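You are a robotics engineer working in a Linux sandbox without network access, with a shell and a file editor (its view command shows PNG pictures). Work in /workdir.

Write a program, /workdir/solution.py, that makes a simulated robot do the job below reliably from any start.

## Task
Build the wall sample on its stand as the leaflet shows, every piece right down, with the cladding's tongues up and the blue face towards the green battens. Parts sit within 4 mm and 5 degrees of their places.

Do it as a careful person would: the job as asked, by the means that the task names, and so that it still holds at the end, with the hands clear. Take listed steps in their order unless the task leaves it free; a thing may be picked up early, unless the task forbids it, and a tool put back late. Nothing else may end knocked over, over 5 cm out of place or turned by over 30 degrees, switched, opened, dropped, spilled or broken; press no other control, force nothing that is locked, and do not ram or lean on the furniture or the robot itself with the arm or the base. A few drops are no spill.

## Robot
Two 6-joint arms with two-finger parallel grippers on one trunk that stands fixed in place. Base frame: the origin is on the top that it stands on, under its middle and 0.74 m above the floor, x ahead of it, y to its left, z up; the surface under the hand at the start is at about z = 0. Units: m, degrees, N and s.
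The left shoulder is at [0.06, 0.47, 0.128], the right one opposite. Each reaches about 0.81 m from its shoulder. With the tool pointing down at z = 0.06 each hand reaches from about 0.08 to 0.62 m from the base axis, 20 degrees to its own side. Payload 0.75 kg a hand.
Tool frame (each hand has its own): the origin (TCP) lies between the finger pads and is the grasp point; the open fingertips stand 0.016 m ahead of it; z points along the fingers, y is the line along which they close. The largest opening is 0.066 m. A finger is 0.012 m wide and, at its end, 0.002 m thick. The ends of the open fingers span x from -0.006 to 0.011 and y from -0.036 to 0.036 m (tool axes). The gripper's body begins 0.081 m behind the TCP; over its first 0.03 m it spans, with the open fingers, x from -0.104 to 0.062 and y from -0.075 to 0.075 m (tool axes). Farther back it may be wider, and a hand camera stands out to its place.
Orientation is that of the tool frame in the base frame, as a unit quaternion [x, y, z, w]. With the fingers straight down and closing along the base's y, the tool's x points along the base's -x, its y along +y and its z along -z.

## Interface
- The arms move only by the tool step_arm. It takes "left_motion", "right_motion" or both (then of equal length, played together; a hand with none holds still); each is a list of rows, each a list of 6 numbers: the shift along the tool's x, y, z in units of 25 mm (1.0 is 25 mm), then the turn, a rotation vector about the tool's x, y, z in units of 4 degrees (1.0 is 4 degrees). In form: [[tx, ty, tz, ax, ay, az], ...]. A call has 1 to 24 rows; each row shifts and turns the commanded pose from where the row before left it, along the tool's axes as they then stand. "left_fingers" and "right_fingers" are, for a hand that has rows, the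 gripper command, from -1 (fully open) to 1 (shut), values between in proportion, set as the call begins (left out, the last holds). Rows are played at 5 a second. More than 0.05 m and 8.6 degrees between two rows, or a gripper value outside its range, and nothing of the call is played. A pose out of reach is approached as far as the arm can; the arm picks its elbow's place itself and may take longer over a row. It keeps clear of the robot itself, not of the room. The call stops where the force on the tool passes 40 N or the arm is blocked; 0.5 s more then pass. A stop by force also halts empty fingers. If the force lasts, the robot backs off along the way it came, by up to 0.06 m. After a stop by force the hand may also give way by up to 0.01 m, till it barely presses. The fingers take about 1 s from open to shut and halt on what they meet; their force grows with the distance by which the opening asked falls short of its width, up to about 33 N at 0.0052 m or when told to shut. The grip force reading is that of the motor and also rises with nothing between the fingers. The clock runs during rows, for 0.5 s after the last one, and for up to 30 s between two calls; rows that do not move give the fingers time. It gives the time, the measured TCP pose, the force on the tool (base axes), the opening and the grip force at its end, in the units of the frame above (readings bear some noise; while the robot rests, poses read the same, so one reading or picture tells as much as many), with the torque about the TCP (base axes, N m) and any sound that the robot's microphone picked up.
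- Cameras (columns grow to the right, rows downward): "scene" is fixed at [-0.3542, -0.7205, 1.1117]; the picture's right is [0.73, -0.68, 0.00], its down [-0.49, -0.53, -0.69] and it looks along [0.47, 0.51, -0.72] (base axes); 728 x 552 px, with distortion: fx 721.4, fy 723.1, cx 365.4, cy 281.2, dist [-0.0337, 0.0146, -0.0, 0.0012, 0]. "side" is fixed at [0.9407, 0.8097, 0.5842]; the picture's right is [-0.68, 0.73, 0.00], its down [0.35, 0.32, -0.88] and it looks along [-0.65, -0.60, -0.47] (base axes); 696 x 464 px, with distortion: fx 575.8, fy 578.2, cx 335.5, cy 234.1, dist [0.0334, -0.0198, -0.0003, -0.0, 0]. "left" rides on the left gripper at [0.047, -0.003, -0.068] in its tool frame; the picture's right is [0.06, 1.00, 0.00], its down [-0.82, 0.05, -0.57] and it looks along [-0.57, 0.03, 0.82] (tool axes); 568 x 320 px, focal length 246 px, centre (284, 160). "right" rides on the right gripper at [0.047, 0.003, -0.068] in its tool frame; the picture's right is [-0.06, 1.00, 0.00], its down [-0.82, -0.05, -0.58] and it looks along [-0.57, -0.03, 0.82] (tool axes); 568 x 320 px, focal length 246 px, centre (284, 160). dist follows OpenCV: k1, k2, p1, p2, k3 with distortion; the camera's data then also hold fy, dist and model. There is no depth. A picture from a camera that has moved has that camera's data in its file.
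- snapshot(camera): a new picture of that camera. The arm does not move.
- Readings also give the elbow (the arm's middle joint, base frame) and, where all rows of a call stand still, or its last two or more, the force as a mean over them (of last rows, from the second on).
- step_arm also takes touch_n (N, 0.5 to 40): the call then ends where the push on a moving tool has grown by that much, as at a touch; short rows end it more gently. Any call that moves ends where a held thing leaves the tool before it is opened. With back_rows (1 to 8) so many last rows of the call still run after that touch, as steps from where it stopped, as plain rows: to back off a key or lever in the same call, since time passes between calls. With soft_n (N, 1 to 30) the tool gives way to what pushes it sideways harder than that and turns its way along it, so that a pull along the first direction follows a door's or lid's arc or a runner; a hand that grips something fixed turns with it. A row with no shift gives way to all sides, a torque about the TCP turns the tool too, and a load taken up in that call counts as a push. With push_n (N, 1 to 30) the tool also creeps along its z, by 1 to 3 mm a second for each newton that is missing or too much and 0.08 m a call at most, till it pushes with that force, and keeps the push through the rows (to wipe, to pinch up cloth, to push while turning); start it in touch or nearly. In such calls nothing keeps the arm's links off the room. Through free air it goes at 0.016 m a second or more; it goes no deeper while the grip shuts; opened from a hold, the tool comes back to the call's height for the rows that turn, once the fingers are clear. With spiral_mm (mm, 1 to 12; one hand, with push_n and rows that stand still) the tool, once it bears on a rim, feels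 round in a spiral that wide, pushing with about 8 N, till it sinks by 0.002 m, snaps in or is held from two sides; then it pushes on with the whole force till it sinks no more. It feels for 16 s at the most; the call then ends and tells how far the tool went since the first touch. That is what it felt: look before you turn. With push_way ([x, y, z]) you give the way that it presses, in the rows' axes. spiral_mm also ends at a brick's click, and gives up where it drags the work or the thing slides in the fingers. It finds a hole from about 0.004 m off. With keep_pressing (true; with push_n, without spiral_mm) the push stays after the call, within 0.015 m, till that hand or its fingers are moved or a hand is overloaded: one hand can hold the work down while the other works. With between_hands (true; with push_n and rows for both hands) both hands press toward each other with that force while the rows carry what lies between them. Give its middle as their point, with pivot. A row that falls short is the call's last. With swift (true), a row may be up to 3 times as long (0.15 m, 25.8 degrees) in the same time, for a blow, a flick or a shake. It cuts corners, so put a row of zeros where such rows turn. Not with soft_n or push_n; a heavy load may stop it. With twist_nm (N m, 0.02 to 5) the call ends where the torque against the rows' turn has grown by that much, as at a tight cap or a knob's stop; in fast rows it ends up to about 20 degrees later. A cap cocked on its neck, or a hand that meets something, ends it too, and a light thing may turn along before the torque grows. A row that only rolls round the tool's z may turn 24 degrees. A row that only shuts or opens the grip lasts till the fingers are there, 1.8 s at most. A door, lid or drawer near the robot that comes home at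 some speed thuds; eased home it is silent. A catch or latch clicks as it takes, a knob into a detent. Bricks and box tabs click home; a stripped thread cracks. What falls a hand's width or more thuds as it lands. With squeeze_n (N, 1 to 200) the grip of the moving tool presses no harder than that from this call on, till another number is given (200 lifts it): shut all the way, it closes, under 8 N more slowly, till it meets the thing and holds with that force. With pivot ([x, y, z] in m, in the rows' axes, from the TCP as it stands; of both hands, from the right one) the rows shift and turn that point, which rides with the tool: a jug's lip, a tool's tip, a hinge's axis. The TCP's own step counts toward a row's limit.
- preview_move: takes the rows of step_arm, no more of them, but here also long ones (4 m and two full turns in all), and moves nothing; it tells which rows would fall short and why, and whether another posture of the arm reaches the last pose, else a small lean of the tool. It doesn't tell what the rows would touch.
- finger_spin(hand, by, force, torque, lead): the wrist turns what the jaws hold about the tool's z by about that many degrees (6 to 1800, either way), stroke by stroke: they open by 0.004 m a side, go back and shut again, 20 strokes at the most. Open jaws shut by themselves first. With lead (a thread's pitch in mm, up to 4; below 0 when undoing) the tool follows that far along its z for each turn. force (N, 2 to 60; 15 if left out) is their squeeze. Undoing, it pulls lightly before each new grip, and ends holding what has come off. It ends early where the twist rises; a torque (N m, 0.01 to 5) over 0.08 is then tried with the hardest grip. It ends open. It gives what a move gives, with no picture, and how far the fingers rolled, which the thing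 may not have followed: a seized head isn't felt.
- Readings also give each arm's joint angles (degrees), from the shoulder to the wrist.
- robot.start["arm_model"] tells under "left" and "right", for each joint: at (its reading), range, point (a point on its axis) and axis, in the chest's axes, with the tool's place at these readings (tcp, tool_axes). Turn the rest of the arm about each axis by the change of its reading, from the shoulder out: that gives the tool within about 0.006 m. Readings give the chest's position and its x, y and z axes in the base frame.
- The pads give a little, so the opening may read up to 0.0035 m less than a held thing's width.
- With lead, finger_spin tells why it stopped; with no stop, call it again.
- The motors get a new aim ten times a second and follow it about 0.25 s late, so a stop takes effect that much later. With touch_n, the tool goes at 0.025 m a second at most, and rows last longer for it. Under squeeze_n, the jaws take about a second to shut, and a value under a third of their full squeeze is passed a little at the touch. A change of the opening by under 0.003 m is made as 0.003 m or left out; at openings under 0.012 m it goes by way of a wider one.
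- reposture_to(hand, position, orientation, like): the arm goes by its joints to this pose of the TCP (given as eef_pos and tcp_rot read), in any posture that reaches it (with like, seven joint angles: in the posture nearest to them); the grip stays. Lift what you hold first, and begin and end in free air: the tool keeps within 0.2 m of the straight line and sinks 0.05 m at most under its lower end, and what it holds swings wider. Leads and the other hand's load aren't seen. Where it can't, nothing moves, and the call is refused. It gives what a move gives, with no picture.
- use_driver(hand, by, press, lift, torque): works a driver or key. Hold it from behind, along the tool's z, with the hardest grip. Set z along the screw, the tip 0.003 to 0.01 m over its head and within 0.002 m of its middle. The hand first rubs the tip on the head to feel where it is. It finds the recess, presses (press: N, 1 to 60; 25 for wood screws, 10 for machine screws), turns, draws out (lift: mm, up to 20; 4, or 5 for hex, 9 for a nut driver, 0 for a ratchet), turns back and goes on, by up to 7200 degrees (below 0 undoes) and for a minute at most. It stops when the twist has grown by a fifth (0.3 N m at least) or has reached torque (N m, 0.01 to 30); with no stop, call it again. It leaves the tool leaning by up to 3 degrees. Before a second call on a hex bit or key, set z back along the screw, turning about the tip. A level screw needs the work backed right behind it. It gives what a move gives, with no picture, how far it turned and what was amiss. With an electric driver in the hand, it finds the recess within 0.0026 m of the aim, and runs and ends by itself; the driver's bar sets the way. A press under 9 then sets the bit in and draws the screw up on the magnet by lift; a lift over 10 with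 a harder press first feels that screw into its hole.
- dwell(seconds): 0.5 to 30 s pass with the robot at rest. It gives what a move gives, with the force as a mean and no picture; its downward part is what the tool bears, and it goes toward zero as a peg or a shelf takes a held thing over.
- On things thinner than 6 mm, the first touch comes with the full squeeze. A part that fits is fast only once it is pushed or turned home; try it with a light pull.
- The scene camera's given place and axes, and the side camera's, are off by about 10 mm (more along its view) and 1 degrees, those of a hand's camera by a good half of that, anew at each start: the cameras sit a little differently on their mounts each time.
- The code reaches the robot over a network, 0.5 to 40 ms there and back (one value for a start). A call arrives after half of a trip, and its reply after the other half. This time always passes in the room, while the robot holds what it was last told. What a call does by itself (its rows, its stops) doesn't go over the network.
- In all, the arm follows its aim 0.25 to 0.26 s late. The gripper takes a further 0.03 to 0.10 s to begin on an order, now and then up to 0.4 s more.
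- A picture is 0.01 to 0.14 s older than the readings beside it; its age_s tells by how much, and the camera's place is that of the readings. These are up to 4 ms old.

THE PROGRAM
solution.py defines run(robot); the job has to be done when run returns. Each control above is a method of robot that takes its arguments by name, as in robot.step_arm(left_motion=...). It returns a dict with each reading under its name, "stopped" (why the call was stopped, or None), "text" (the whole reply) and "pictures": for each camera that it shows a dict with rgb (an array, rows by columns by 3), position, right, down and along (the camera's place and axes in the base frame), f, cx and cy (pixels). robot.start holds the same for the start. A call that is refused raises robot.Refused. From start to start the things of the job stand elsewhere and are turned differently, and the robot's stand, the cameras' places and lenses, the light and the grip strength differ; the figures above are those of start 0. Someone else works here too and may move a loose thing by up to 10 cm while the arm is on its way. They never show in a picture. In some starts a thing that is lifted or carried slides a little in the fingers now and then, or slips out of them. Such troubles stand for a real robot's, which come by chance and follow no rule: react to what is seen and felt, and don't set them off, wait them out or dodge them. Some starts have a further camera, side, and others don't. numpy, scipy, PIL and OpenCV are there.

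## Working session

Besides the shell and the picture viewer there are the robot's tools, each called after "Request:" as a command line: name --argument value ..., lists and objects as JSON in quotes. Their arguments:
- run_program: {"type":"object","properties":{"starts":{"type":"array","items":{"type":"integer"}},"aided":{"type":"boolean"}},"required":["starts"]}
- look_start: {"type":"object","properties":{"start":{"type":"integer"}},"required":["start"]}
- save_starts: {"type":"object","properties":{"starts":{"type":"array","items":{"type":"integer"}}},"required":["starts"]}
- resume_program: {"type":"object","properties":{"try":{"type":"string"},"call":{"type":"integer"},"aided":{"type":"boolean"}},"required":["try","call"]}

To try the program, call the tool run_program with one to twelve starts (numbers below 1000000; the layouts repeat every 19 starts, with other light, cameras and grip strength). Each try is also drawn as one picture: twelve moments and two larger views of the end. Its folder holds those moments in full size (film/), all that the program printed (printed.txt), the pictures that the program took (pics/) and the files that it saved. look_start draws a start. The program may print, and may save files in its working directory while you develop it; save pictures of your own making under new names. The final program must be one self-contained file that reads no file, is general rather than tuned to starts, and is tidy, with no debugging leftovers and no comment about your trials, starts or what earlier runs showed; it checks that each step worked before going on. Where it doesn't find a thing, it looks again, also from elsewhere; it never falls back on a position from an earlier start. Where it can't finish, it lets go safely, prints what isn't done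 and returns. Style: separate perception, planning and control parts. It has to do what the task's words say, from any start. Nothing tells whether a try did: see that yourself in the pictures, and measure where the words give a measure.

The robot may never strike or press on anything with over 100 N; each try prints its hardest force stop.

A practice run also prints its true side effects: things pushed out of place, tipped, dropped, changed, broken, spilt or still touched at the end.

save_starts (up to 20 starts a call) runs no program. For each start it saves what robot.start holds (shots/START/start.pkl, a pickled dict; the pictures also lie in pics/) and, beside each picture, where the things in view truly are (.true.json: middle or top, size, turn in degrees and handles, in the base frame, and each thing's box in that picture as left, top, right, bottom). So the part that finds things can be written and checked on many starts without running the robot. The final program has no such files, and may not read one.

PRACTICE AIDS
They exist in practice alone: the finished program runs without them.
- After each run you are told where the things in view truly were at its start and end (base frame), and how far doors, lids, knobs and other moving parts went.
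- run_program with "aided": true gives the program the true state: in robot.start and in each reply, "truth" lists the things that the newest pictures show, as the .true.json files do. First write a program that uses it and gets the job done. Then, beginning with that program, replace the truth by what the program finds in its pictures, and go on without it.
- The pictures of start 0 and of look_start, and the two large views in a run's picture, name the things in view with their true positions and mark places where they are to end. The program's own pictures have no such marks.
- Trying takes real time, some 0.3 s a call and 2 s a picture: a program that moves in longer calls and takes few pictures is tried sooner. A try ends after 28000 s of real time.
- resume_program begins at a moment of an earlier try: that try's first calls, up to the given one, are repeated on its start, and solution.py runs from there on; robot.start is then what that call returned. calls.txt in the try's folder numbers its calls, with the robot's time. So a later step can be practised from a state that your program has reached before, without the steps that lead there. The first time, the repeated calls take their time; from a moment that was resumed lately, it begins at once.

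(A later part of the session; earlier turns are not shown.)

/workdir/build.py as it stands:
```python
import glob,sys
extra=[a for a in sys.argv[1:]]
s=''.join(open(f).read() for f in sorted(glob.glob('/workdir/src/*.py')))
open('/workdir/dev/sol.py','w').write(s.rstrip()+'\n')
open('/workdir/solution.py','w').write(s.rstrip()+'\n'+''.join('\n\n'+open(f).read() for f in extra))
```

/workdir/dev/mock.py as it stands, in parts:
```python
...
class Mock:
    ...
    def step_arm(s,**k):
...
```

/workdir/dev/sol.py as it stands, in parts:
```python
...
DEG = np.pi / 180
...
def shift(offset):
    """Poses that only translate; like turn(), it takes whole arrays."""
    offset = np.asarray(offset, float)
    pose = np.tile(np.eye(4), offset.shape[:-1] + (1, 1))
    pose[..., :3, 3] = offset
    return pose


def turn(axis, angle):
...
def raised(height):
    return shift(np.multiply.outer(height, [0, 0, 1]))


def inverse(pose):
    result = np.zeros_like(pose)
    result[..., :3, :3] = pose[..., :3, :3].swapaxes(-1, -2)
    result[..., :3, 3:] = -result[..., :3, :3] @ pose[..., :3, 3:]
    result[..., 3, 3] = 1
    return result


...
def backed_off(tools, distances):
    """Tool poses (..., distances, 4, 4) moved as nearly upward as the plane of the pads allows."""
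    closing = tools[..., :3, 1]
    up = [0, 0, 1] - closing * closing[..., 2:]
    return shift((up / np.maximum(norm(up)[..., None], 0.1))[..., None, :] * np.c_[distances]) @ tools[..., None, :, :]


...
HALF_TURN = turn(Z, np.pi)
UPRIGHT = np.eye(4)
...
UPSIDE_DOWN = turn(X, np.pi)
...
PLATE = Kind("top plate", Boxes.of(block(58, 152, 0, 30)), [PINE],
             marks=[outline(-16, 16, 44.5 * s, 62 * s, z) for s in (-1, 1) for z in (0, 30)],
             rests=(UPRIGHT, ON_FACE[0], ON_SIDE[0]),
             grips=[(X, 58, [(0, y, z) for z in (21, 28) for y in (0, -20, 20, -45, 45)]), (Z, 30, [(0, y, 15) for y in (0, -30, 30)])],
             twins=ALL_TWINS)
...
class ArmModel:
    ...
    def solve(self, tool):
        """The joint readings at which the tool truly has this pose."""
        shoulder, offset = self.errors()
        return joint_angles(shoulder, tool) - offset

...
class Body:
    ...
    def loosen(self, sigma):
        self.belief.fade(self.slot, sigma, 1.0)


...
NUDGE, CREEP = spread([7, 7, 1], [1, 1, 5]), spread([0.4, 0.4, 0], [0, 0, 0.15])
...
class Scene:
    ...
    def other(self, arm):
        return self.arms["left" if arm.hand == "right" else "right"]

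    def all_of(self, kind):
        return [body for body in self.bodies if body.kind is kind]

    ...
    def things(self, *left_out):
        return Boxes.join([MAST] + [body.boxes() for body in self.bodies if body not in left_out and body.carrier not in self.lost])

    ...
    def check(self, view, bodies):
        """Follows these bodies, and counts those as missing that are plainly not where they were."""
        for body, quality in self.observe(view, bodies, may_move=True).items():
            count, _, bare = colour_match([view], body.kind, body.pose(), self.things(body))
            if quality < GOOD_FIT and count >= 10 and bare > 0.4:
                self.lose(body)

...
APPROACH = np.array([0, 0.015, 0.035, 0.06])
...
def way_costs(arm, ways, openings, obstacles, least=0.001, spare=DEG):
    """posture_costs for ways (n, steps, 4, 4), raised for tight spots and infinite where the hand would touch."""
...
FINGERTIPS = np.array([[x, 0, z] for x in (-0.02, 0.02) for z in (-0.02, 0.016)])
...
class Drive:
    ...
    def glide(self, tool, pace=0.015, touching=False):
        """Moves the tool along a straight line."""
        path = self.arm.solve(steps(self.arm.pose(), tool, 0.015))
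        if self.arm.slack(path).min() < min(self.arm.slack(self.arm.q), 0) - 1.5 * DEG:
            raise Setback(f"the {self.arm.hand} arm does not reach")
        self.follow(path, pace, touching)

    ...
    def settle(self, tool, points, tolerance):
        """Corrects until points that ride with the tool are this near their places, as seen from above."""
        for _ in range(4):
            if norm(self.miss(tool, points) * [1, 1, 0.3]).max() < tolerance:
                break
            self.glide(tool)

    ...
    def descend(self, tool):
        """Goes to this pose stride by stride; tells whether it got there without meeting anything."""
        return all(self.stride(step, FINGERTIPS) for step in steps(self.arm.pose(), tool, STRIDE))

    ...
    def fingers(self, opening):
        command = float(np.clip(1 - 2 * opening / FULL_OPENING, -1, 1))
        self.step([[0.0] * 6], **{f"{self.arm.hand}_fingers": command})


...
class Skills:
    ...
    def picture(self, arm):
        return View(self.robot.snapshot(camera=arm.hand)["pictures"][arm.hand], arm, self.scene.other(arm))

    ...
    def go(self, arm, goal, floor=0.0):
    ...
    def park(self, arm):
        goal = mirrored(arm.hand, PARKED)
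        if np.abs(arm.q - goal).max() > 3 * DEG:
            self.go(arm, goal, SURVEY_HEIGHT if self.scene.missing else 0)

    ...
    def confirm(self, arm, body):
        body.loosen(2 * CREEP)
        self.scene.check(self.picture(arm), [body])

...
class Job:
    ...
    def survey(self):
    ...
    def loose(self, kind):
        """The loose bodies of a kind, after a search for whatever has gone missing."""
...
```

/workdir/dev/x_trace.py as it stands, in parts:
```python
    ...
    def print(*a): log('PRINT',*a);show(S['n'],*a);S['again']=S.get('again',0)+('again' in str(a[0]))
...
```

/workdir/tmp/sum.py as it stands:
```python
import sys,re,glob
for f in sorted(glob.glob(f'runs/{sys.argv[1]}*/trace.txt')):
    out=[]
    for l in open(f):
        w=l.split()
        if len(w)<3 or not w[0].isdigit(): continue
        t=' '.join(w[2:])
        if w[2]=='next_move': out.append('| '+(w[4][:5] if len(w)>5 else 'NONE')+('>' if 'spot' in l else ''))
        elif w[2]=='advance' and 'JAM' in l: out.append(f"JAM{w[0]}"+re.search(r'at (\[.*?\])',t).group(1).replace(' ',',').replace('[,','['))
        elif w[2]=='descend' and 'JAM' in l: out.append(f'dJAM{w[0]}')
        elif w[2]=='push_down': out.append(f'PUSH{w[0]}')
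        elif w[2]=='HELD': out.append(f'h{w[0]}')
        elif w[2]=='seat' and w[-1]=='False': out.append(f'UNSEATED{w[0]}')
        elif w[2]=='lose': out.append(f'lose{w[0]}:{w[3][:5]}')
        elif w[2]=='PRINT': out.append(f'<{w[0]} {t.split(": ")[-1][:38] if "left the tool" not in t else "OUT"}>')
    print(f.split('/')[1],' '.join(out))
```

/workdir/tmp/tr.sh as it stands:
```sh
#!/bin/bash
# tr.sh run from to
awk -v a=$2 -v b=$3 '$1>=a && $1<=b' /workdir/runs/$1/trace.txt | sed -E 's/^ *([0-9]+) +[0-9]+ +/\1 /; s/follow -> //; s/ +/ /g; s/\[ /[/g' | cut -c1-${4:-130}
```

```bash
cd /workdir && cat > dev/x_pinch.py <<'E'


def run(robot):
    np.set_printoptions(suppress=True,precision=1,linewidth=200)
    job=Job(robot);job.survey();K,S=job.skills,job.scene
    for trial,(depth,lean,squeeze) in enumerate(((0.016,0,200),(0.016,0,12),(0.012,30,200))):
        body=S.all_of(PLATE)[0];best=(np.inf,)
        pose=body.pose()
        for arm in K.arms:
            for sx in (-1,1):
                for sy in (-1,1):
                    for flip in (UPRIGHT,HALF_TURN):
                        tool=pose@shift([sx*.029,sy*.076,0.015])@turn(Z,np.arctan2(-sy,-sx))@shift([depth,0,0.006*np.sign(pose[2,2])])@turn(Y,-lean*DEG*np.sign(pose[2,2]))@(UPSIDE_DOWN if pose[2,2]>0 else UPRIGHT)@flip
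                        c=way_costs(arm,backed_off(tool,APPROACH)[None],np.array([.066]),S.things(body))[0]
                        if c<best[0]: best=(c,arm,tool)
        c,arm,tool=best;d=K.drives[arm]
        K.park(S.other(arm));d.fingers(.066);K.go(arm,arm.solve(raised(.06)@tool));K.confirm(arm,body);tool=body.pose()@inverse(pose)@tool
        d.settle(raised(.03)@tool,FINGERTIPS,.001);d.descend(tool);K.picture(arm)
        out=[]
        for i in range(3):
            r=robot.step_arm(**{arm.hand+'_motion':[[0.]*6]*(1 if i==0 else 5),arm.hand+'_fingers':1,'squeeze_n':squeeze});out.append((r[arm.hand+'_gripper_width'],r[arm.hand+'_grip_force']))
        K.picture(arm)
        try: d.glide(raised(.02)@tool,touching=True)
        except Setback as e: out.append(str(e))
        out.append(arm.opening);r=robot.snapshot(camera=arm.hand);out.append([(t['centre'],t['tilt']) for t in r['truth'] if t['name']=='top plate'])
        print(trial,out)
        with suppress(Setback): d.glide(tool,touching=True)
        robot.step_arm(**{arm.hand+'_motion':[[0.]*6],arm.hand+'_fingers':-1,'squeeze_n':200})
        d.glide(raised(.08)@tool);body.loosen(3*NUDGE);S.check(K.picture(arm),[body]);job.loose(PLATE)
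E
python3 build.py dev/x_pinch.py
```

```text
(no output)
```

Request:
run_program --starts '[11,16]' --aided true

```text
start 11: the program ran to its end; ended at 212 s after 120 calls; force stops 0; side effects: none; picture: runs/021_start11/film.png
truly, at the start (base frame, m): sample stand middle [0.195, -0.086, 0.079], turned -100.0 degrees; plasterboard piece middle [0.285, 0.17, 0.066], turned -90.0 degrees; strand board piece middle [0.285, 0.23, 0.085], turned -90.0 degrees; fibre board piece middle [0.285, 0.11, 0.092], turned -90.0 degrees; treated batten middle [0.222, 0.402, 0.079], turned -146.0 degrees; tenoned stud middle [0.611, -0.263, 0.074], turned -138.0 degrees; treated batten middle [0.457, 0.348, 0.079], turned -64.0 degrees; tenoned stud middle [0.452, 0.078, 0.074], turned -168.0 degrees; insulation block middle [0.286, -0.587, 0.06], turned 77.0 degrees; top plate middle [0.272, -0.374, 0.015], turned 180.0 degrees; cladding board middle [0.237, -0.246, 0.023], turned -86.0 degrees; cladding board middle [0.024, -0.285, 0.023], turned -2.0 degrees; cladding board middle [0.402, -0.291, 0.023], turned 133.0 degrees; leaflet middle [0.644, 0.039, 0.133], turned -95.0 degrees
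truly, at the end (base frame, m): sample stand middle [0.195, -0.086, 0.079], turned -100.0 degrees; plasterboard piece middle [0.285, 0.17, 0.066], turned -90.0 degrees; strand board piece middle [0.285, 0.23, 0.085], turned -90.0 degrees; fibre board piece middle [0.285, 0.11, 0.092], turned -90.0 degrees; treated batten middle [0.222, 0.402, 0.079], turned -146.0 degrees; tenoned stud middle [0.611, -0.263, 0.074], turned -138.0 degrees; treated batten middle [0.457, 0.348, 0.079], turned -64.0 degrees; tenoned stud middle [0.452, 0.078, 0.074], turned -168.0 degrees; insulation block middle [0.286, -0.587, 0.06], turned 77.0 degrees; top plate middle [0.238, -0.31, 0.015], turned 162.0 degrees; cladding board middle [0.234, -0.219, 0.023], turned -100.0 degrees; cladding board middle [0.024, -0.285, 0.023], turned -2.0 degrees; cladding board middle [0.402, -0.291, 0.023], turned 133.0 degrees
0 [(0.0, 17.0), (0.0, 17.5), (0.0, 17.7), 0.0, [([0.261, -0.354, 0.015], 0)]]
1 [(0.0, 12.5), (0.0, 12.2), (0.0, 12.5), 0.0, [([0.251, -0.333, 0.015], 0)]]
2 [(0.0, 17.3), (0.0, 17.4), (0.0, 17.2), 0.0, [([0.239, -0.31, 0.015], 0)]]

start 16: the program ran to its end; ended at 214 s after 121 calls; force stops 0; side effects: none; picture: runs/021_start16/film.png
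truly, at the start (base frame, m): sample stand middle [0.196, -0.022, 0.079], turned -76.0 degrees; plasterboard piece middle [0.285, 0.22, 0.066], turned -90.0 degrees; strand board piece middle [0.285, 0.28, 0.085], turned -90.0 degrees; fibre board piece middle [0.285, 0.16, 0.092], turned -90.0 degrees; treated batten middle [0.175, 0.327, 0.079], turned 4.0 degrees; tenoned stud middle [0.105, -0.272, 0.074], turned 51.0 degrees; treated batten middle [0.42, 0.33, 0.079], turned -19.0 degrees; tenoned stud middle [0.473, -0.072, 0.074], turned 9.0 degrees; insulation block middle [0.304, -0.319, 0.06], turned -82.0 degrees; top plate middle [0.279, -0.455, 0.015], turned 147.0 degrees; cladding board middle [0.249, -0.195, 0.023], turned -97.0 degrees; cladding board middle [0.24, -0.251, 0.023], turned -96.0 degrees; cladding board middle [0.411, -0.271, 0.023], turned -167.0 degrees; leaflet middle [0.651, -0.159, 0.133], turned -91.0 degrees
truly, at the end (base frame, m): sample stand middle [0.196, -0.022, 0.079], turned -76.0 degrees; plasterboard piece middle [0.285, 0.22, 0.066], turned -90.0 degrees; strand board piece middle [0.285, 0.28, 0.085], turned -90.0 degrees; fibre board piece middle [0.285, 0.16, 0.092], turned -90.0 degrees; treated batten middle [0.175, 0.327, 0.079], turned 4.0 degrees; tenoned stud middle [0.105, -0.272, 0.074], turned 51.0 degrees; treated batten middle [0.42, 0.33, 0.079], turned -19.0 degrees; tenoned stud middle [0.473, -0.072, 0.074], turned 9.0 degrees; insulation block middle [0.299, -0.306, 0.06], turned -76.0 degrees; top plate middle [0.261, -0.412, 0.015], turned 136.0 degrees; cladding board middle [0.249, -0.195, 0.023], turned -97.0 degrees; cladding board middle [0.24, -0.251, 0.023], turned -96.0 degrees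; cladding board middle [0.411, -0.271, 0.023], turned -167.0 degrees; leaflet middle [0.651, -0.159, 0.133], turned -91.0 degrees
0 [(0.0, 26.0), (0.0, 25.9), (0.0, 25.6), 0.0, [([0.282, -0.431, 0.015], 0)]]
1 [(0.0, 18.6), (0.0, 18.8), (0.0, 18.6), 0.0, [([0.288, -0.409, 0.015], 0)]]
2 [(0.0, 25.9), (0.0, 25.8), (0.0, 25.5), 0.0, [([0.261, -0.412, 0.015], 0)]]
```

```bash
cd /workdir && python3 build.py dev/x_trace.py && rm -rf tmp/src_022 tmp/src_old && cp -r src tmp/src_022
```

```text
(no output)
```

Request:
run_program --starts '[57,58,60,61,65,66,68,70,71,73,74,75]' --aided true

```text
start 57: the program ran to its end; ended at 1412 s after 978 calls; force stops 0; side effects: none; picture: runs/022_start57/film.png
truly, at the start (base frame, m): sample stand middle [0.201, 0.095, 0.079], turned 174.0 degrees; plasterboard piece middle [0.285, 0.37, 0.066], turned -90.0 degrees; strand board piece middle [0.285, 0.42, 0.085], turned -90.0 degrees; fibre board piece middle [0.285, 0.31, 0.092], turned -90.0 degrees; treated batten middle [0.218, 0.622, 0.013], turned -132.0 degrees; tenoned stud middle [0.357, -0.105, 0.074], turned 32.0 degrees; treated batten middle [0.333, 0.554, 0.079], turned 23.0 degrees; tenoned stud middle [0.425, -0.188, 0.074], turned -4.0 degrees; insulation block middle [0.566, -0.269, 0.06], turned 7.0 degrees; top plate middle [0.206, -0.324, 0.015], turned -170.0 degrees; cladding board middle [0.219, -0.143, 0.023], turned -2.0 degrees; cladding board middle [0.438, 0.11, 0.023], turned 78.0 degrees; cladding board middle [0.431, -0.017, 0.023], turned -79.0 degrees
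truly, at the end (base frame, m): sample stand middle [0.201, 0.095, 0.079], turned 174.0 degrees; plasterboard piece middle [0.284, 0.087, 0.072], turned -6.0 degrees; strand board piece middle [0.266, 0.089, 0.091], turned 174.0 degrees; fibre board piece middle [0.182, 0.097, 0.098], turned 174.0 degrees; treated batten middle [0.15, 0.055, 0.091], turned -5.0 degrees; tenoned stud middle [0.231, 0.146, 0.138], turned -6.0 degrees; treated batten middle [0.158, 0.145, 0.091], turned 174.0 degrees; tenoned stud middle [0.22, 0.04, 0.138], turned -6.0 degrees; insulation block middle [0.226, 0.094, 0.124], turned 174.0 degrees; top plate middle [0.225, 0.093, 0.199], turned -6.0 degrees; cladding board middle [0.127, 0.103, 0.097], turned -6.0 degrees; cladding board middle [0.127, 0.103, 0.057], turned -6.0 degrees; cladding board middle [0.128, 0.102, 0.137], turned -6.0 degrees
123 Trying the strand board again: the fingers met something.
975 The wall sample is built.
calls 978 real 2964 cpu 208 t 1411.7 rss 331

start 58: the program ran to its end; ended at 1585 s after 1069 calls; force stops 0; side effects: none; picture: runs/022_start58/film.png
truly, at the start (base frame, m): sample stand middle [0.208, -0.045, 0.079], turned 87.0 degrees; plasterboard piece middle [0.285, 0.17, 0.066], turned -90.0 degrees; strand board piece middle [0.285, 0.23, 0.085], turned -90.0 degrees; fibre board piece middle [0.285, 0.11, 0.092], turned -90.0 degrees; treated batten middle [0.105, 0.263, 0.019], turned -5.0 degrees; tenoned stud middle [0.388, -0.015, 0.074], turned -126.0 degrees; treated batten middle [0.314, 0.434, 0.079], turned -127.0 degrees; tenoned stud middle [0.448, -0.207, 0.074], turned -57.0 degrees; insulation block middle [0.484, -0.487, 0.06],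 turned 119.0 degrees; top plate middle [0.331, -0.417, 0.015], turned 171.0 degrees; cladding board middle [0.141, -0.233, 0.023], turned 88.0 degrees; cladding board middle [0.32, -0.229, 0.023], turned -107.0 degrees; cladding board middle [0.215, -0.467, 0.023], turned 177.0 degrees; leaflet middle [0.641, -0.088, 0.133], turned -89.0 degrees
truly, at the end (base frame, m): sample stand middle [0.194, -0.07, 0.079], turned 86.0 degrees; plasterboard piece middle [0.188, -0.153, 0.072], turned 86.0 degrees; strand board piece middle [0.19, -0.135, 0.091], turned 86.0 degrees; fibre board piece middle [0.195, -0.05, 0.098], turned 86.0 degrees; treated batten middle [0.152, -0.02, 0.091], turned 87.0 degrees; tenoned stud middle [0.139, -0.091, 0.138], turned 87.0 degrees; treated batten middle [0.241, -0.026, 0.091], turned -94.0 degrees; tenoned stud middle [0.245, -0.098, 0.138], turned -94.0 degrees; insulation block middle [0.192, -0.093, 0.124], turned -93.0 degrees; top plate middle [0.192, -0.095, 0.199], turned 86.0 degrees; cladding board middle [0.198, 0.004, 0.097], turned 86.0 degrees; cladding board middle [0.199, 0.004, 0.057], turned 86.0 degrees; cladding board middle [0.199, 0.004, 0.137], turned 86.0 degrees
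1066 The wall sample is built.
calls 1069 real 3211 cpu 195 t 1585.1 rss 337

start 60: the program ran to its end; ended at 1558 s after 1062 calls; force stops 0; side effects: none; picture: runs/022_start60/film.png
truly, at the start (base frame, m): sample stand middle [0.242, 0.025, 0.079], turned -93.0 degrees; plasterboard piece middle [0.285, 0.27, 0.066], turned -90.0 degrees; strand board piece middle [0.285, 0.33, 0.085], turned -90.0 degrees; fibre board piece middle [0.285, 0.21, 0.092], turned -90.0 degrees; treated batten middle [0.338, 0.477, 0.028], turned 90.0 degrees; tenoned stud middle [0.427, -0.184, 0.074], turned 90.0 degrees; treated batten middle [0.476, 0.257, 0.079], turned 22.0 degrees; tenoned stud middle [0.392, -0.276, 0.074], turned -118.0 degrees; insulation block middle [0.518, -0.423, 0.06], turned 142.0 degrees; top plate middle [0.269, -0.328, 0.015], turned 31.0 degrees; cladding board middle [0.259, -0.156, 0.023], turned -61.0 degrees; cladding board middle [0.074, -0.245, 0.023], turned -51.0 degrees; cladding board middle [0.401, -0.044, 0.023], turned 171.0 degrees; leaflet middle [0.618, 0.052, 0.133], turned -88.0 degrees
truly, at the end (base frame, m): sample stand middle [0.242, 0.025, 0.079], turned -93.0 degrees; plasterboard piece middle [0.247, 0.108, 0.072], turned -93.0 degrees; strand board piece middle [0.246, 0.09, 0.091], turned 87.0 degrees; fibre board piece middle [0.241, 0.005, 0.098], turned -93.0 degrees; treated batten middle [0.285, -0.025, 0.091], turned 87.0 degrees; tenoned stud middle [0.297, 0.046, 0.138], turned 87.0 degrees; treated batten middle [0.195, -0.02, 0.091], turned -93.0 degrees; tenoned stud middle [0.19, 0.052, 0.138], turned -93.0 degrees; insulation block middle [0.243, 0.05, 0.124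], turned -93.0 degrees; top plate middle [0.243, 0.049, 0.199], turned 87.0 degrees; cladding board middle [0.239, -0.05, 0.057], turned 87.0 degrees; cladding board middle [0.238, -0.05, 0.137], turned -93.0 degrees; cladding board middle [0.238, -0.05, 0.097], turned 87.0 degrees
493 Trying the batten again: the left arm stopped: stopped in row 5 (left hand): the held thing left the tool; the commanded pose is now the measured one.
955 Trying the top plate again: it is not where it was.
1058 The wall sample is built.
calls 1062 real 3207 cpu 202 t 1558.1 rss 332

start 61: the program ran to its end; ended at 1362 s after 969 calls; force stops 0; side effects: none; picture: runs/022_start61/film.png
truly, at the start (base frame, m): sample stand middle [0.233, -0.078, 0.079], turned -105.0 degrees; plasterboard piece middle [0.285, 0.17, 0.066], turned -90.0 degrees; strand board piece middle [0.285, 0.23, 0.085], turned -90.0 degrees; fibre board piece middle [0.285, 0.11, 0.092], turned -90.0 degrees; treated batten middle [0.24, 0.295, 0.085], turned -90.0 degrees; tenoned stud middle [0.492, -0.184, 0.074], turned -62.0 degrees; treated batten middle [0.508, 0.227, 0.079], turned 56.0 degrees; tenoned stud middle [0.507, -0.349, 0.074], turned -66.0 degrees; insulation block middle [0.124, -0.274, 0.06], turned -116.0 degrees; top plate middle [0.219, -0.528, 0.015], turned -10.0 degrees; cladding board middle [0.349, -0.279, 0.023], turned -82.0 degrees; cladding board middle [0.348, -0.456, 0.023], turned -16.0 degrees; cladding board middle [0.322, -0.338, 0.023], turned -92.0 degrees; leaflet middle [0.662, -0.063, 0.133], turned -91.0 degrees
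truly, at the end (base frame, m): sample stand middle [0.234, -0.078, 0.079], turned -105.0 degrees; plasterboard piece middle [0.255, 0.002, 0.072], turned 75.0 degrees; strand board piece middle [0.251, -0.016, 0.091], turned 75.0 degrees; fibre board piece middle [0.228, -0.098, 0.098], turned -105.0 degrees; treated batten middle [0.178, -0.113, 0.091], turned -105.0 degrees; tenoned stud middle [0.292, -0.069, 0.138], turned -105.0 degrees; treated batten middle [0.265, -0.136, 0.091], turned -105.0 degrees; tenoned stud middle [0.188, -0.041, 0.138], turned 75.0 degrees; insulation block middle [0.24, -0.054, 0.124], turned -105.0 degrees; top plate middle [0.24, -0.055, 0.199], turned 75.0 degrees; cladding board middle [0.214, -0.15, 0.057], turned 75.0 degrees; cladding board middle [0.214, -0.15, 0.137], turned -105.0 degrees; cladding board middle [0.214, -0.15, 0.097], turned -105.0 degrees
966 The wall sample is built.
calls 969 real 2910 cpu 191 t 1362.4 rss 337

start 65: the program ran to its end; ended at 2031 s after 1247 calls; force stops 0; side effects: none; picture: runs/022_start65/film.png
truly, at the start (base frame, m): sample stand middle [0.32, 0.017, 0.079], turned 82.0 degrees; plasterboard piece middle [0.285, 0.27, 0.066], turned -90.0 degrees; strand board piece middle [0.285, 0.33, 0.085], turned -90.0 degrees; fibre board piece middle [0.285, 0.21, 0.092], turned -90.0 degrees; treated batten middle [0.236, 0.623, 0.013], turned 100.0 degrees; tenoned stud middle [0.306, -0.353, 0.074], turned 163.0 degrees; treated batten middle [0.409, 0.374, 0.079], turned -1.0 degrees; tenoned stud middle [0.388, -0.189, 0.074], turned 136.0 degrees; insulation block middle [0.547, -0.332, 0.06], turned 141.0 degrees; top plate middle [0.082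, -0.287, 0.015], turned -116.0 degrees; cladding board middle [0.245, -0.147, 0.023], turned -95.0 degrees; cladding board middle [0.256, -0.201, 0.023], turned -82.0 degrees; cladding board middle [0.469, -0.069, 0.023], turned -179.0 degrees; leaflet middle [0.619, 0.02, 0.133], turned -94.0 degrees
truly, at the end (base frame, m): sample stand middle [0.32, 0.017, 0.079], turned 82.0 degrees; plasterboard piece middle [0.309, -0.065, 0.072], turned 82.0 degrees; strand board piece middle [0.311, -0.047, 0.091], turned -98.0 degrees; fibre board piece middle [0.323, 0.037, 0.098], turned 82.0 degrees; treated batten middle [0.281, 0.07, 0.091], turned 83.0 degrees; tenoned stud middle [0.264, 0.0, 0.138], turned -97.0 degrees; treated batten middle [0.371, 0.058, 0.091], turned -98.0 degrees; tenoned stud middle [0.37, -0.014, 0.138], turned 82.0 degrees; insulation block middle [0.317, -0.007, 0.124], turned -98.0 degrees; top plate middle [0.082, -0.287, 0.015], turned -116.0 degrees; cladding board middle [0.33, 0.09, 0.137], turned 82.0 degrees; cladding board middle [0.33, 0.09, 0.097], turned -98.0 degrees; cladding board middle [0.33, 0.09, 0.057], turned 82.0 degrees
650 Trying the fibre board again: it is not where it was.
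972 Trying the top plate again: the right arm fell short.
1007 Trying the top plate again: the right arm fell short.
1043 Trying the top plate again: the right arm fell short.
1078 Trying the top plate again: the right arm fell short.
1112 Trying the top plate again: the right arm fell short.
1146 Trying the top plate again: the right arm fell short.
1178 Trying the top plate again: the right arm fell short.
1213 Trying the top plate again: the right arm fell short.
1247 Trying the top plate again: the right arm fell short.
1247 WATCHDOG
calls 1247 real 3786 cpu 264 t 2031.3 rss 337

start 66: the program ran to its end; ended at 1293 s after 907 calls; force stops 0; side effects: none; picture: runs/022_start66/film.png
truly, at the start (base frame, m): sample stand middle [0.253, 0.017, 0.079], turned -81.0 degrees; plasterboard piece middle [0.285, 0.27, 0.066], turned -90.0 degrees; strand board piece middle [0.285, 0.33, 0.085], turned -90.0 degrees; fibre board piece middle [0.285, 0.21, 0.092], turned -90.0 degrees; treated batten middle [0.301, 0.528, 0.079], turned -13.0 degrees; tenoned stud middle [0.491, 0.044, 0.074], turned 16.0 degrees; treated batten middle [0.51, 0.223, 0.079], turned -79.0 degrees; tenoned stud middle [0.143, -0.295, 0.074], turned 121.0 degrees; insulation block middle [0.359, -0.45, 0.06], turned -32.0 degrees; top plate middle [0.445, -0.196, 0.015], turned -66.0 degrees; cladding board middle [0.249, -0.16, 0.023], turned -104.0 degrees; cladding board middle [0.435, -0.316, 0.023], turned 81.0 degrees; cladding board middle [0.213, -0.488, 0.023], turned -14.0 degrees; leaflet middle [0.662, 0.029, 0.133], turned -90.0 degrees
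truly, at the end (base frame, m): sample stand middle [0.253, 0.017, 0.079], turned -81.0 degrees; plasterboard piece middle [0.241, 0.098, 0.072], turned -81.0 degrees; strand board piece middle [0.244, 0.08, 0.091], turned 99.0 degrees; fibre board piece middle [0.257, -0.003, 0.098], turned -81.0 degrees; treated batten middle [0.305, -0.023, 0.091], turned -81.0 degrees; tenoned stud middle [0.302, 0.049, 0.138], turned -82.0 degrees; treated batten middle [0.216, -0.037, 0.091], turned -81.0 degrees; tenoned stud middle [0.197, 0.032, 0.138], turned 99.0 degrees; insulation block middle [0.25, 0.04, 0.124], turned 99.0 degrees; top plate middle [0.25, 0.041, 0.199], turned -81.0 degrees; cladding board middle [0.265, -0.057, 0.097], turned -81.0 degrees; cladding board middle [0.265, -0.056, 0.057], turned 99.0 degrees; cladding board middle [0.265, -0.056, 0.137], turned -81.0 degrees
905 The wall sample is built.
calls 907 real 2747 cpu 170 t 1292.8 rss 337

start 68: the program ran to its end; ended at 1441 s after 989 calls; force stops 0; side effects: none; picture: runs/022_start68/film.png
truly, at the start (base frame, m): sample stand middle [0.195, -0.086, 0.079], turned -100.0 degrees; plasterboard piece middle [0.285, 0.17, 0.066], turned -90.0 degrees; strand board piece middle [0.285, 0.23, 0.085], turned -90.0 degrees; fibre board piece middle [0.285, 0.11, 0.092], turned -90.0 degrees; treated batten middle [0.222, 0.402, 0.079], turned -145.0 degrees; tenoned stud middle [0.611, -0.263, 0.074], turned -138.0 degrees; treated batten middle [0.457, 0.348, 0.079], turned -64.0 degrees; tenoned stud middle [0.452, 0.078, 0.074], turned -168.0 degrees; insulation block middle [0.286, -0.587, 0.06], turned 77.0 degrees; top plate middle [0.272, -0.374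, 0.015], turned 180.0 degrees; cladding board middle [0.237, -0.246, 0.023], turned -86.0 degrees; cladding board middle [0.024, -0.285, 0.023], turned -2.0 degrees; cladding board middle [0.402, -0.291, 0.023], turned 133.0 degrees; leaflet middle [0.644, 0.039, 0.133], turned -95.0 degrees
truly, at the end (base frame, m): sample stand middle [0.195, -0.086, 0.079], turned -100.0 degrees; plasterboard piece middle [0.21, -0.004, 0.072], turned 80.0 degrees; strand board piece middle [0.206, -0.022, 0.091], turned 80.0 degrees; fibre board piece middle [0.191, -0.105, 0.098], turned -100.0 degrees; treated batten middle [0.231, -0.141, 0.091], turned -100.0 degrees; tenoned stud middle [0.252, -0.072, 0.138], turned -100.0 degrees; treated batten middle [0.142, -0.124, 0.091], turned 80.0 degrees; tenoned stud middle [0.146, -0.052, 0.138], turned 80.0 degrees; insulation block middle [0.198, -0.061, 0.124], turned 80.0 degrees; top plate middle [0.199, -0.062, 0.199], turned 79.0 degrees; cladding board middle [0.182, -0.159, 0.097], turned 80.0 degrees; cladding board middle [0.182, -0.159, 0.137], turned -100.0 degrees; cladding board middle [0.182, -0.159, 0.057], turned -100.0 degrees
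987 The wall sample is built.
calls 989 real 3085 cpu 197 t 1440.7 rss 331

start 70: the program ran to its end; ended at 1434 s after 967 calls; force stops 0; side effects: none; picture: runs/022_start70/film.png
truly, at the start (base frame, m): sample stand middle [0.314, -0.078, 0.079], turned -90.0 degrees; plasterboard piece middle [0.285, 0.17, 0.066], turned -90.0 degrees; strand board piece middle [0.285, 0.23, 0.085], turned -90.0 degrees; fibre board piece middle [0.285, 0.11, 0.092], turned -90.0 degrees; treated batten middle [0.093, 0.346, 0.079], turned -13.0 degrees; tenoned stud middle [0.486, 0.071, 0.074], turned -6.0 degrees; treated batten middle [0.33, 0.379, 0.079], turned -166.0 degrees; tenoned stud middle [0.237, -0.369, 0.029], turned 80.0 degrees; insulation block middle [0.448, -0.463, 0.06], turned 169.0 degrees; top plate middle [0.393, -0.345, 0.015], turned -63.0 degrees; cladding board middle [0.171, -0.319, 0.023], turned 130.0 degrees; cladding board middle [0.118, -0.116, 0.023], turned 180.0 degrees; cladding board middle [0.42, -0.569, 0.023], turned 97.0 degrees; leaflet middle [0.655, -0.079, 0.133], turned -90.0 degrees
truly, at the end (base frame, m): sample stand middle [0.314, -0.078, 0.079], turned -90.0 degrees; plasterboard piece middle [0.313, 0.004, 0.072], turned 90.0 degrees; strand board piece middle [0.314, -0.013, 0.091], turned -90.0 degrees; fibre board piece middle [0.314, -0.098, 0.098], turned -90.0 degrees; treated batten middle [0.359, -0.125, 0.091], turned -89.0 degrees; tenoned stud middle [0.261, -0.054, 0.138], turned -90.0 degrees; treated batten middle [0.27, -0.126, 0.091], turned 90.0 degrees; tenoned stud middle [0.368, -0.053, 0.138], turned 90.0 degrees; insulation block middle [0.314, -0.054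, 0.124], turned -90.0 degrees; top plate middle [0.315, -0.054, 0.199], turned 90.0 degrees; cladding board middle [0.315, -0.152, 0.097], turned 90.0 degrees; cladding board middle [0.315, -0.152, 0.137], turned -89.0 degrees; cladding board middle [0.314, -0.153, 0.057], turned 90.0 degrees
964 The wall sample is built.
calls 967 real 2891 cpu 171 t 1433.5 rss 331

start 71: the program ran to its end; ended at 1889 s after 1224 calls; force stops 0; side effects: none; picture: runs/022_start71/film.png
truly, at the start (base frame, m): sample stand middle [0.189, 0.074, 0.079], turned -4.0 degrees; plasterboard piece middle [0.285, 0.27, 0.066], turned -90.0 degrees; strand board piece middle [0.285, 0.33, 0.085], turned -90.0 degrees; fibre board piece middle [0.285, 0.21, 0.092], turned -90.0 degrees; treated batten middle [0.007, 0.339, 0.079], turned 120.0 degrees; tenoned stud middle [0.362, -0.043, 0.074], turned -171.0 degrees; treated batten middle [0.33, 0.395, 0.085], turned -90.0 degrees; tenoned stud middle [0.506, -0.365, 0.074], turned -99.0 degrees; insulation block middle [0.465, -0.175, 0.06], turned 1.0 degrees; top plate middle [0.29, -0.461, 0.015], turned -129.0 degrees; cladding board middle [0.234, -0.121, 0.023], turned -72.0 degrees; cladding board middle [0.322, -0.286, 0.023], turned -167.0 degrees; cladding board middle [0.025, -0.207, 0.023], turned 5.0 degrees; leaflet middle [0.641, 0.089, 0.133], turned -88.0 degrees
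truly, at the end (base frame, m): sample stand middle [0.184, 0.069, 0.079], turned -6.0 degrees; plasterboard piece middle [0.102, 0.078, 0.072], turned 174.0 degrees; strand board piece middle [0.12, 0.076, 0.091], turned 174.0 degrees; fibre board piece middle [0.285, 0.21, 0.092], turned -90.0 degrees; treated batten middle [0.007, 0.339, 0.079], turned 120.0 degrees; tenoned stud middle [0.362, -0.043, 0.074], turned -171.0 degrees; treated batten middle [0.33, 0.395, 0.085], turned -90.0 degrees; tenoned stud middle [0.506, -0.365, 0.074], turned -99.0 degrees; insulation block middle [0.465, -0.175, 0.06], turned 1.0 degrees; top plate middle [0.29, -0.461, 0.015], turned -129.0 degrees; cladding board middle [0.258, 0.06, 0.097], turned 174.0 degrees; cladding board middle [0.258, 0.06, 0.057], turned -6.0 degrees; cladding board middle [0.025, -0.207, 0.023], turned 5.0 degrees
215 Trying the plasterboard again: it does not go in.
1014 Trying the cladding board again: the left arm stopped: stopped in row 7 (left hand): the held thing left the tool; the commanded pose is now the measured one.
1222 Not done, as the cladding board could not be fitted. Still to be fitted: cladding board, cladding board, cladding board, batten, batten, fibre board, insulation block, stud, stud, top plate.
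calls 1224 real 3657 cpu 301 t 1888.8 rss 422

start 73: the program ran to its end; ended at 1655 s after 1092 calls; force stops 0; side effects: none; picture: runs/022_start73/film.png
truly, at the start (base frame, m): sample stand middle [0.196, -0.022, 0.079], turned -76.0 degrees; plasterboard piece middle [0.285, 0.22, 0.066], turned -90.0 degrees; strand board piece middle [0.285, 0.28, 0.085], turned -90.0 degrees; fibre board piece middle [0.285, 0.16, 0.092], turned -90.0 degrees; treated batten middle [0.175, 0.327, 0.079], turned 4.0 degrees; tenoned stud middle [0.105, -0.272, 0.074], turned 51.0 degrees; treated batten middle [0.42, 0.33, 0.079], turned -19.0 degrees; tenoned stud middle [0.473, -0.072, 0.074], turned 9.0 degrees; insulation block middle [0.304, -0.319, 0.06], turned -82.0 degrees; top plate middle [0.279, -0.455, 0.015], turned 147.0 degrees; cladding board middle [0.249, -0.195, 0.023], turned -97.0 degrees; cladding board middle [0.24, -0.251, 0.023], turned -96.0 degrees; cladding board middle [0.411, -0.271, 0.023], turned -167.0 degrees; leaflet middle [0.651, -0.159, 0.133], turned -91.0 degrees
truly, at the end (base frame, m): sample stand middle [0.196, -0.022, 0.079], turned -76.0 degrees; plasterboard piece middle [0.176, 0.058, 0.072], turned -76.0 degrees; strand board piece middle [0.181, 0.041, 0.091], turned -76.0 degrees; fibre board piece middle [0.201, -0.042, 0.098], turned -76.0 degrees; treated batten middle [0.252, -0.057, 0.091], turned 104.0 degrees; tenoned stud middle [0.138, -0.012, 0.138], turned -76.0 degrees; treated batten middle [0.164, -0.079, 0.091], turned 104.0 degrees; tenoned stud middle [0.242, 0.014, 0.138], turned 104.0 degrees; insulation block middle [0.19, 0.001, 0.124], turned 104.0 degrees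; top plate middle [0.19, 0.0, 0.199], turned -76.0 degrees; cladding board middle [0.214, -0.094, 0.057], turned -76.0 degrees; cladding board middle [0.215, -0.094, 0.097], turned 104.0 degrees; cladding board middle [0.215, -0.094, 0.137], turned 104.0 degrees
910 Trying the stud again: it is not where it was.
958 Trying the stud again: the right arm does not reach.
1088 The wall sample is built.
calls 1092 real 3443 cpu 215 t 1655.0 rss 374

start 74: the program ran to its end; ended at 1406 s after 964 calls; force stops 1, the hardest at 41 N; side effects: none; picture: runs/022_start74/film.png
truly, at the start (base frame, m): sample stand middle [0.328, 0.149, 0.079], turned -157.0 degrees; plasterboard piece middle [0.285, 0.37, 0.066], turned -90.0 degrees; strand board piece middle [0.285, 0.42, 0.085], turned -90.0 degrees; fibre board piece middle [0.285, 0.31, 0.092], turned -90.0 degrees; treated batten middle [0.307, 0.624, 0.079], turned 68.0 degrees; tenoned stud middle [0.375, -0.063, 0.074], turned 83.0 degrees; treated batten middle [0.485, 0.522, 0.079], turned 19.0 degrees; tenoned stud middle [0.086, -0.168, 0.074], turned 111.0 degrees; insulation block middle [0.371, -0.275, 0.06], turned -47.0 degrees; top plate middle [0.192, -0.293, 0.015], turned 135.0 degrees; cladding board middle [0.501, -0.153, 0.023], turned 180.0 degrees; cladding board middle [0.154, -0.077, 0.023], turned -68.0 degrees; cladding board middle [0.341, -0.163, 0.023], turned -72.0 degrees; leaflet middle [0.648, 0.089, 0.133], turned -86.0 degrees
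truly, at the end (base frame, m): sample stand middle [0.328, 0.149, 0.079], turned -157.0 degrees; plasterboard piece middle [0.404, 0.181, 0.072], turned -157.0 degrees; strand board piece middle [0.387, 0.174, 0.091], turned 23.0 degrees; fibre board piece middle [0.31, 0.141, 0.098], turned -157.0 degrees; treated batten middle [0.266, 0.172, 0.091], turned -157.0 degrees; tenoned stud middle [0.329, 0.207, 0.138], turned 23.0 degrees; treated batten middle [0.302, 0.089, 0.091], turned 23.0 degrees; tenoned stud middle [0.371, 0.109, 0.138], turned 23.0 degrees; insulation block middle [0.35, 0.158, 0.124], turned -157.0 degrees; top plate middle [0.35, 0.158, 0.199], turned 23.0 degrees; cladding board middle [0.26, 0.119, 0.097], turned 23.0 degrees; cladding board middle [0.26, 0.12, 0.057], turned 23.0 degrees; cladding board middle [0.259, 0.12, 0.137], turned 23.0 degrees
122 Trying the strand board again: the left arm stopped: stopped in row 5 (left hand): the force on the tool passed its limit at 41 N (the readings are from after the stop); the commanded pose is now the measured one.
962 The wall sample is built.
calls 964 real 2913 cpu 180 t 1405.8 rss 332

start 75: the program ran to its end; ended at 1423 s after 1001 calls; force stops 0; side effects: none; picture: runs/022_start75/film.png
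truly, at the start (base frame, m): sample stand middle [0.214, -0.058, 0.079], turned -7.0 degrees; plasterboard piece middle [0.285, 0.17, 0.066], turned -90.0 degrees; strand board piece middle [0.285, 0.23, 0.085], turned -90.0 degrees; fibre board piece middle [0.285, 0.11, 0.092], turned -90.0 degrees; treated batten middle [0.108, 0.323, 0.079], turned -104.0 degrees; tenoned stud middle [0.255, -0.23, 0.074], turned 90.0 degrees; treated batten middle [0.46, 0.286, 0.079], turned -119.0 degrees; tenoned stud middle [0.235, -0.409, 0.074], turned -176.0 degrees; insulation block middle [0.334, -0.421, 0.06], turned 112.0 degrees; top plate middle [0.23, -0.59, 0.015], turned -29.0 degrees; cladding board middle [0.479, -0.295, 0.023], turned -8.0 degrees; cladding board middle [0.416, -0.005, 0.023], turned 177.0 degrees; cladding board middle [0.357, -0.332, 0.023], turned 78.0 degrees
truly, at the end (base frame, m): sample stand middle [0.214, -0.058, 0.079], turned -7.0 degrees; plasterboard piece middle [0.132, -0.048, 0.072], turned 173.0 degrees; strand board piece middle [0.151, -0.05, 0.091], turned 173.0 degrees; fibre board piece middle [0.234, -0.06, 0.098], turned -7.0 degrees; treated batten middle [0.256, -0.108, 0.091], turned 174.0 degrees; tenoned stud middle [0.185, -0.108, 0.138], turned -7.0 degrees; treated batten middle [0.267, -0.019, 0.091], turned 173.0 degrees; tenoned stud middle [0.197, -0.002, 0.138], turned -7.0 degrees; insulation block middle [0.191, -0.055, 0.124], turned 173.0 degrees; top plate middle [0.191, -0.055, 0.199], turned -7.0 degrees; cladding board middle [0.289, -0.066, 0.057], turned -7.0 degrees; cladding board middle [0.289, -0.066, 0.097], turned 173.0 degrees; cladding board middle [0.289, -0.066, 0.137], turned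 -7.0 degrees
997 The wall sample is built.
calls 1001 real 3001 cpu 208 t 1423.1 rss 331
```

```bash
cd /workdir && python3 tmp/sum.py 022 | cut -c1-900; for a in "022_start74 112 124" "022_start57 108 124"; do echo "== $a"; tmp/tr.sh $a 190 | grep -v "stand n"; done
```

```text
022_start57 | plast | stran dJAM123 <123 the fingers met something.> lose123:stran | stran | cladd | cladd | cladd> | cladd | batte | batte> | batte JAM532[46.6,46.2,30.8,0.7,-0.2,-0.4] | fibre | insul> | insul | stud | stud | top <975 PRINT The wall sample is built.>
022_start58 | plast> | plast> | plast | stran> | stran | cladd | cladd | cladd> | cladd | batte h497 | batte h524 | batte> h584 | batte | fibre> | fibre> | fibre | insul | stud | stud> | stud | top <1066 PRINT The wall sample is built.>
022_start60 | plast | stran | cladd | cladd | cladd | batte JAM412[51.,-43.1,36.5,0.3,-1.5,0.2] JAM444[55.3,-44.,32.6,0.3,-1.5,-0.1] | batte <493 OUT> lose496:batte UNSEATED496 | batte> | batte | fibre | insul> | insul | stud | stud | top> <955 it is not where it was.> lose955:top | top> | top <1058 PRINT The wall sample is built.>
022_start61 | plast | stran | cladd | cladd | cladd | batte JAM432[48.,-42.7,32.6,0.5,1.5,0.4] JAM455[47.5,-42.8,33.1,0.6,1.8,-0.5] | batte | fibre> | fibre | insul | stud | stud | top JAM918[-23.8,-1.3,212.5,-10.,0.5,-0.1] JAM937[-24.9,-6.5,220.2,-6.7,0.7,0.9] <966 PRINT The wall sample is built.>
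022_start65 | plast> | plast | stran | cladd> | cladd | cladd> | cladd | cladd> | cladd> | cladd | batte | batte> | batte | fibre <650 it is not where it was.> lose650:fibre | fibre | insul h765 | stud | stud | top> <972 the right arm fell short.> lose972:top | top> <1007 the right arm fell short.> lose1007:top | top> <1043 the right arm fell short.> lose1043:top | top> <1078 the right arm fell short.> lose1078:top | top> <1112 the right arm fell short.> lose1112:top | top> <1146 the right arm fell short.> lose1146:top | top> <1178 the right arm fell short.> lose1178:top | top> <1213 the right arm fell short.> lose1213:top | top> <1247 the right arm fell short.> lose1247:top <1247 PRINT WATCHDOG>
022_start66 | plast | stran | cladd | cladd | cladd> h317 | cladd | batte | batte | fibre | insul> | insul> h615 | insul | stud | stud | top> | top <905 PRINT The wall sample is built.>
022_start68 | plast | stran> | stran | cladd | cladd | cladd | batte> | batte | batte JAM518[50.,50.6,47.1,0.9,-1.2,0.5] JAM558[35.,47.4,36.7,0.4,6.6,-0.8] | batte h592 | fibre> | fibre | insul | stud | stud | top <987 PRINT The wall sample is built.>
022_start70 | plast | stran> | stran | cladd | cladd | cladd | batte JAM430[52.2,-44.3,32.8,0.1,-0.8,0.2] | batte> | batte | fibre> | fibre> | fibre | insul | stud | stud> | stud | top <964 PRINT The wall sample is built.>
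022_start71 | plast> | plast JAM127[-83.2,0.5,29.3,-1.3,-0.1,-0.1] JAM154[-83.9,1.3,32.7,-4.1,-0.2,-0.4] JAM183[-82.7,1.9,32.7,-3.8,0.2,-0.1] JAM211[-84.,0.6,33.2,-3.5,-0.2,-0.1] <215 it does not go in.> | plast h246 h261 | stran | cladd lose429:cladd UNSEATED429 | cladd JAM647[74.4,-0.6,71.5,-0.3,-0.2,0.2] PUSH652 dJAM660 PUSH666 dJAM672 UNSEATED678 | cladd h703 JAM729[74.6,-0.3,72.8,-1.2,-0.2,0.3] PUSH734 dJAM744 PUSH750 dJAM755 UNSEATED761 | cladd JAM808[73.7,-0.6,73.4,-1.,-0.4,-0.1] PUSH813 dJAM822 PUSH828 dJAM834 UNSEATED840 | cladd JAM888[74.7,0.3,73.6,-0.6,-0.,-0.1] PUSH893 dJAM901 PUSH907 dJAM913 UNSEATED919 | cladd JAM969[74.6,-0.3,72.9,-1.1,-0.2,-0.,] PUSH974 dJAM982 PUSH988 dJAM994 UNSEATED1000 | cladd <1014 OUT> PUSH1019 dJAM1026 PUSH1032 dJAM1037 UNSEATED1043 | cladd JAM1098[74.1,0.,74.,-0.6,-0.3,-0.2] PUSH1103 dJAM1112 PUSH1118 dJAM1123 UNSEATED1129 | cladd JAM1191[75.,2.2,
022_start73 | plast | stran | cladd | cladd | cladd | batte> | batte JAM573[46.5,-43.3,30.7,0.4,-1.5,-0.2] | batte | fibre> | fibre | insul | stud | stud> <910 it is not where it was.> lose910:stud | stud <958 the right arm does not reach.> | stud | top <1088 PRINT The wall sample is built.>
022_start74 | plast | stran <122 the force on the tool passed its limit> lose122:stran | stran | cladd JAM247[74.,3.3,149.3,7.8,-0.2,-0.4] | cladd> | cladd | cladd h423 | batte | batte | fibre | insul> | insul | stud | stud> | stud | top> | top <962 PRINT The wall sample is built.>
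022_start75 | plast> | plast JAM129[-83.3,0.7,32.9,-4.2,-0.2,-0.3] JAM165[-82.7,1.8,36.8,-6.,0.1,0.1] | stran JAM268[-65.5,0.7,29.9,-1.4,0.2,0.1] | cladd | cladd | cladd | batte> | batte | batte | fibre | insul | stud | stud | top <997 PRINT The wall sample is built.>
== 022_start74 112 124
112 r n1 e[-1.3 -6.4 -5.6] dq[-57 2 11 27 -3 -41] F[3 -2 5] q[-26 -35 96 3 115 -4]
113 fingers -> 31.0 reads 31.0 force 0.1
114 l n1 e[-0.5 0.7 1. ] dq[2 -4 3 -3 -3 1] F[9 -7 4] q[-35 -4 92 8 89 -3]
115 l n1 e[-0.1 -0.3 0.7] dq[0 -3 1 -1 -2 2] F[6 -3 4] q[-23 -25 119 7 85 -26]
116 see l rack n16 q 0.68/0.68 d [0.5 1. -0.2 0.1 -0.1 0. ] 
116 see l strand n46 q 0.35/0.37 d [0.5 1. -0.2 0.1 -0.1 -0. ] err[3.6 9.6 -0.5] yaw-0.1 tilt 7.6/0
116 see l batten n27 q 0.88/0.89 d [0.1 1.1 0. 0.1 -0. 0. ] err[-0.2 -0.9 -1.2] yaw1.1 tilt 0.1/0
117 l n2 e[-0.4 1. 0.5] dq[2 -2 1 0 0 -4] F[0 1 3]
118 see l strand n48 q 0.41/0.43 d [2.2 -0. -0.5 -0. 1.3 -0. ] err[2.1 6. -0.5] yaw-0.1 tilt 6.4/0
119 l n1 e[-0.2 -0.9 -0.7] dq[-3 2 0 1 1 -4] F[6 -4 4]
120 lT n1 e[0.1 0.2 2.3] dq[3 -2 -3 -3 3 3] F[0 -4 11]
121 lT n1 e[0.8 0.8 12.5] dq[0 -11 -15 2 15 -1] F[-5 -2 32]
122 STOPPED stopped in row 5 (left hand): the force on the tool passed its limit at 41 N (the readings are from after the stop); the commanded pose is now the measured one [([0.2832, 0.4164,
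122 follow raised Setback('the left arm stopped: stopped in row 5 (left hand): the force on the tool passed its limit at 41 N (the readings are from after the stop); the commanded pose is no
122 descend raised Setback('the left arm stopped: stopped in row 5 (left hand): the force on the tool passed its limit at 41 N (the readings are from after the stop); the commanded pose is n
122 take raised Setback('the left arm stopped: stopped in row 5 (left hand): the force on the tool passed its limit at 41 N (the readings are from after the stop); the commanded pose is now 
122 PRINT Trying the strand board again: the left arm stopped: stopped in row 5 (left hand): the force on the tool passed its limit at 41 N (the readings are from after the stop); the comman
122 recover 
122 lose strand board
122 back_off 
123 lT n1 e[-0.3 -1.3 -1.2] dq[-4 1 1 1 -1 -1] F[-1 2 -5]
124 l n3 e[-0.8 -1.4 -1. ] dq[-4 1 1 0 2 0] F[-4 1 -6]
== 022_start57 108 124
108 see r plaste n30 q 0.66/0.67 d [0. 0.2 -0. 0. -0. 0. ] err[0.2 0.6 1.4] yaw-0.1 tilt 0.2/0
108 let_go 
109 fingers -> 19.5 reads 20.0 force 0.0
109 back_off 
110 lT n1 e[-0. -0.3 1.7] dq[0 -3 1 0 -2 0] F[1 -1 -5]
111 l n4 e[-0. -0.2 2.6] dq[-1 -2 -2 1 0 -2] F[0 0 -6]
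111 seat plasterboard
113 find_released 
113 see l plaste n46 q 0.81 d [0. 0.1 0.2 -0. 0. -0. ] err[0.6 0.6 1.1] yaw-0.1 tilt 0.3/0
113 see r plaste n45 q 0.65 d [-0. -0. -0.2 0. -0.1 0. ] err[0.5 0.5 1. ] yaw-0.1 tilt 0.3/0
113 find_released -> merit 0.64 off [-0.6 -0.3 1. 0.1 0.3 -0. ] err[0.5 0.5 1. ] yaw-0.1 tilt 0.3/0
113 seat -> True
113 next_move -> strand board left w15 lean10 cost1 at[279. 410.9 156.6] grasp[0. 0. 150.] 
113 take 
114 r n1 e[-3.4 -6.5 -5.2] dq[-64 -5 14 30 -6 -51] F[5 0 5] q[-26 -35 96 3 114 -5]
115 fingers -> 31.0 reads 30.8 force 0.1
116 l n1 e[0.3 0.2 -0.2] dq[4 -4 4 -7 -7 1] F[6 -7 4] q[-45 0 83 6 99 -83]
117 l n1 e[-0.8 -0.2 1.2] dq[2 -2 -1 -4 2 1] F[6 -4 3] q[-21 -19 113 5 93 -22]
118 see l rack n16 q 0.52/0.54 d [-1.1 -0.5 0.9 -0.1 0.2 0. ] 
118 see l strand n59 q 0.33/0.37 d [1. 0.5 0.9 0.1 -0.2 0. ] err[-3.3 11.2 0.2] yaw-0.2 tilt 7.5/0
118 see l batten n19 q 0.89/0.89 d [-0.1 -1.2 0.6 -0.2 0. 0. ] err[-2.3 0.8 -0.7] yaw-0.4 tilt 0.2/0
118 see l batten n27 q 0.62/0.62 d [-0.3 -1.1 -0.6 -0. 0.1 -0.2] err[-2.8 0.5 -1.2] yaw-9.8 tilt 89.9/90
119 l n2 e[0.3 0.4 0.3] dq[1 0 0 1 0 4] F[0 -2 4]
120 see l strand n67 q 0.35/0.41 d [0. -0. -0. -0. -0. -0.] err[-3.3 11.2 0.2] yaw-0.2 tilt 7.5/0
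121 lT n1 e[1. 0.5 -0.5] dq[2 2 0 0 -2 3] F[1 -1 5]
122 lT n1 e[1.2 0.1 9.6] dq[0 -7 -13 2 13 3] F[-1 -4 27]
123 lT n1 e[1.4 0.3 13.4] dq[-1 -11 -17 3 17 1] F[-2 -2 37]
123 descend -> JAM
123 take raised Setback('the fingers met something')
123 PRINT Trying the strand board again: the fingers met something.
123 recover 
123 lose strand board
123 back_off 
124 lT n1 e[-0.6 0.7 -0.4] dq[1 -1 1 0 0 0] F[1 2 -5]
```

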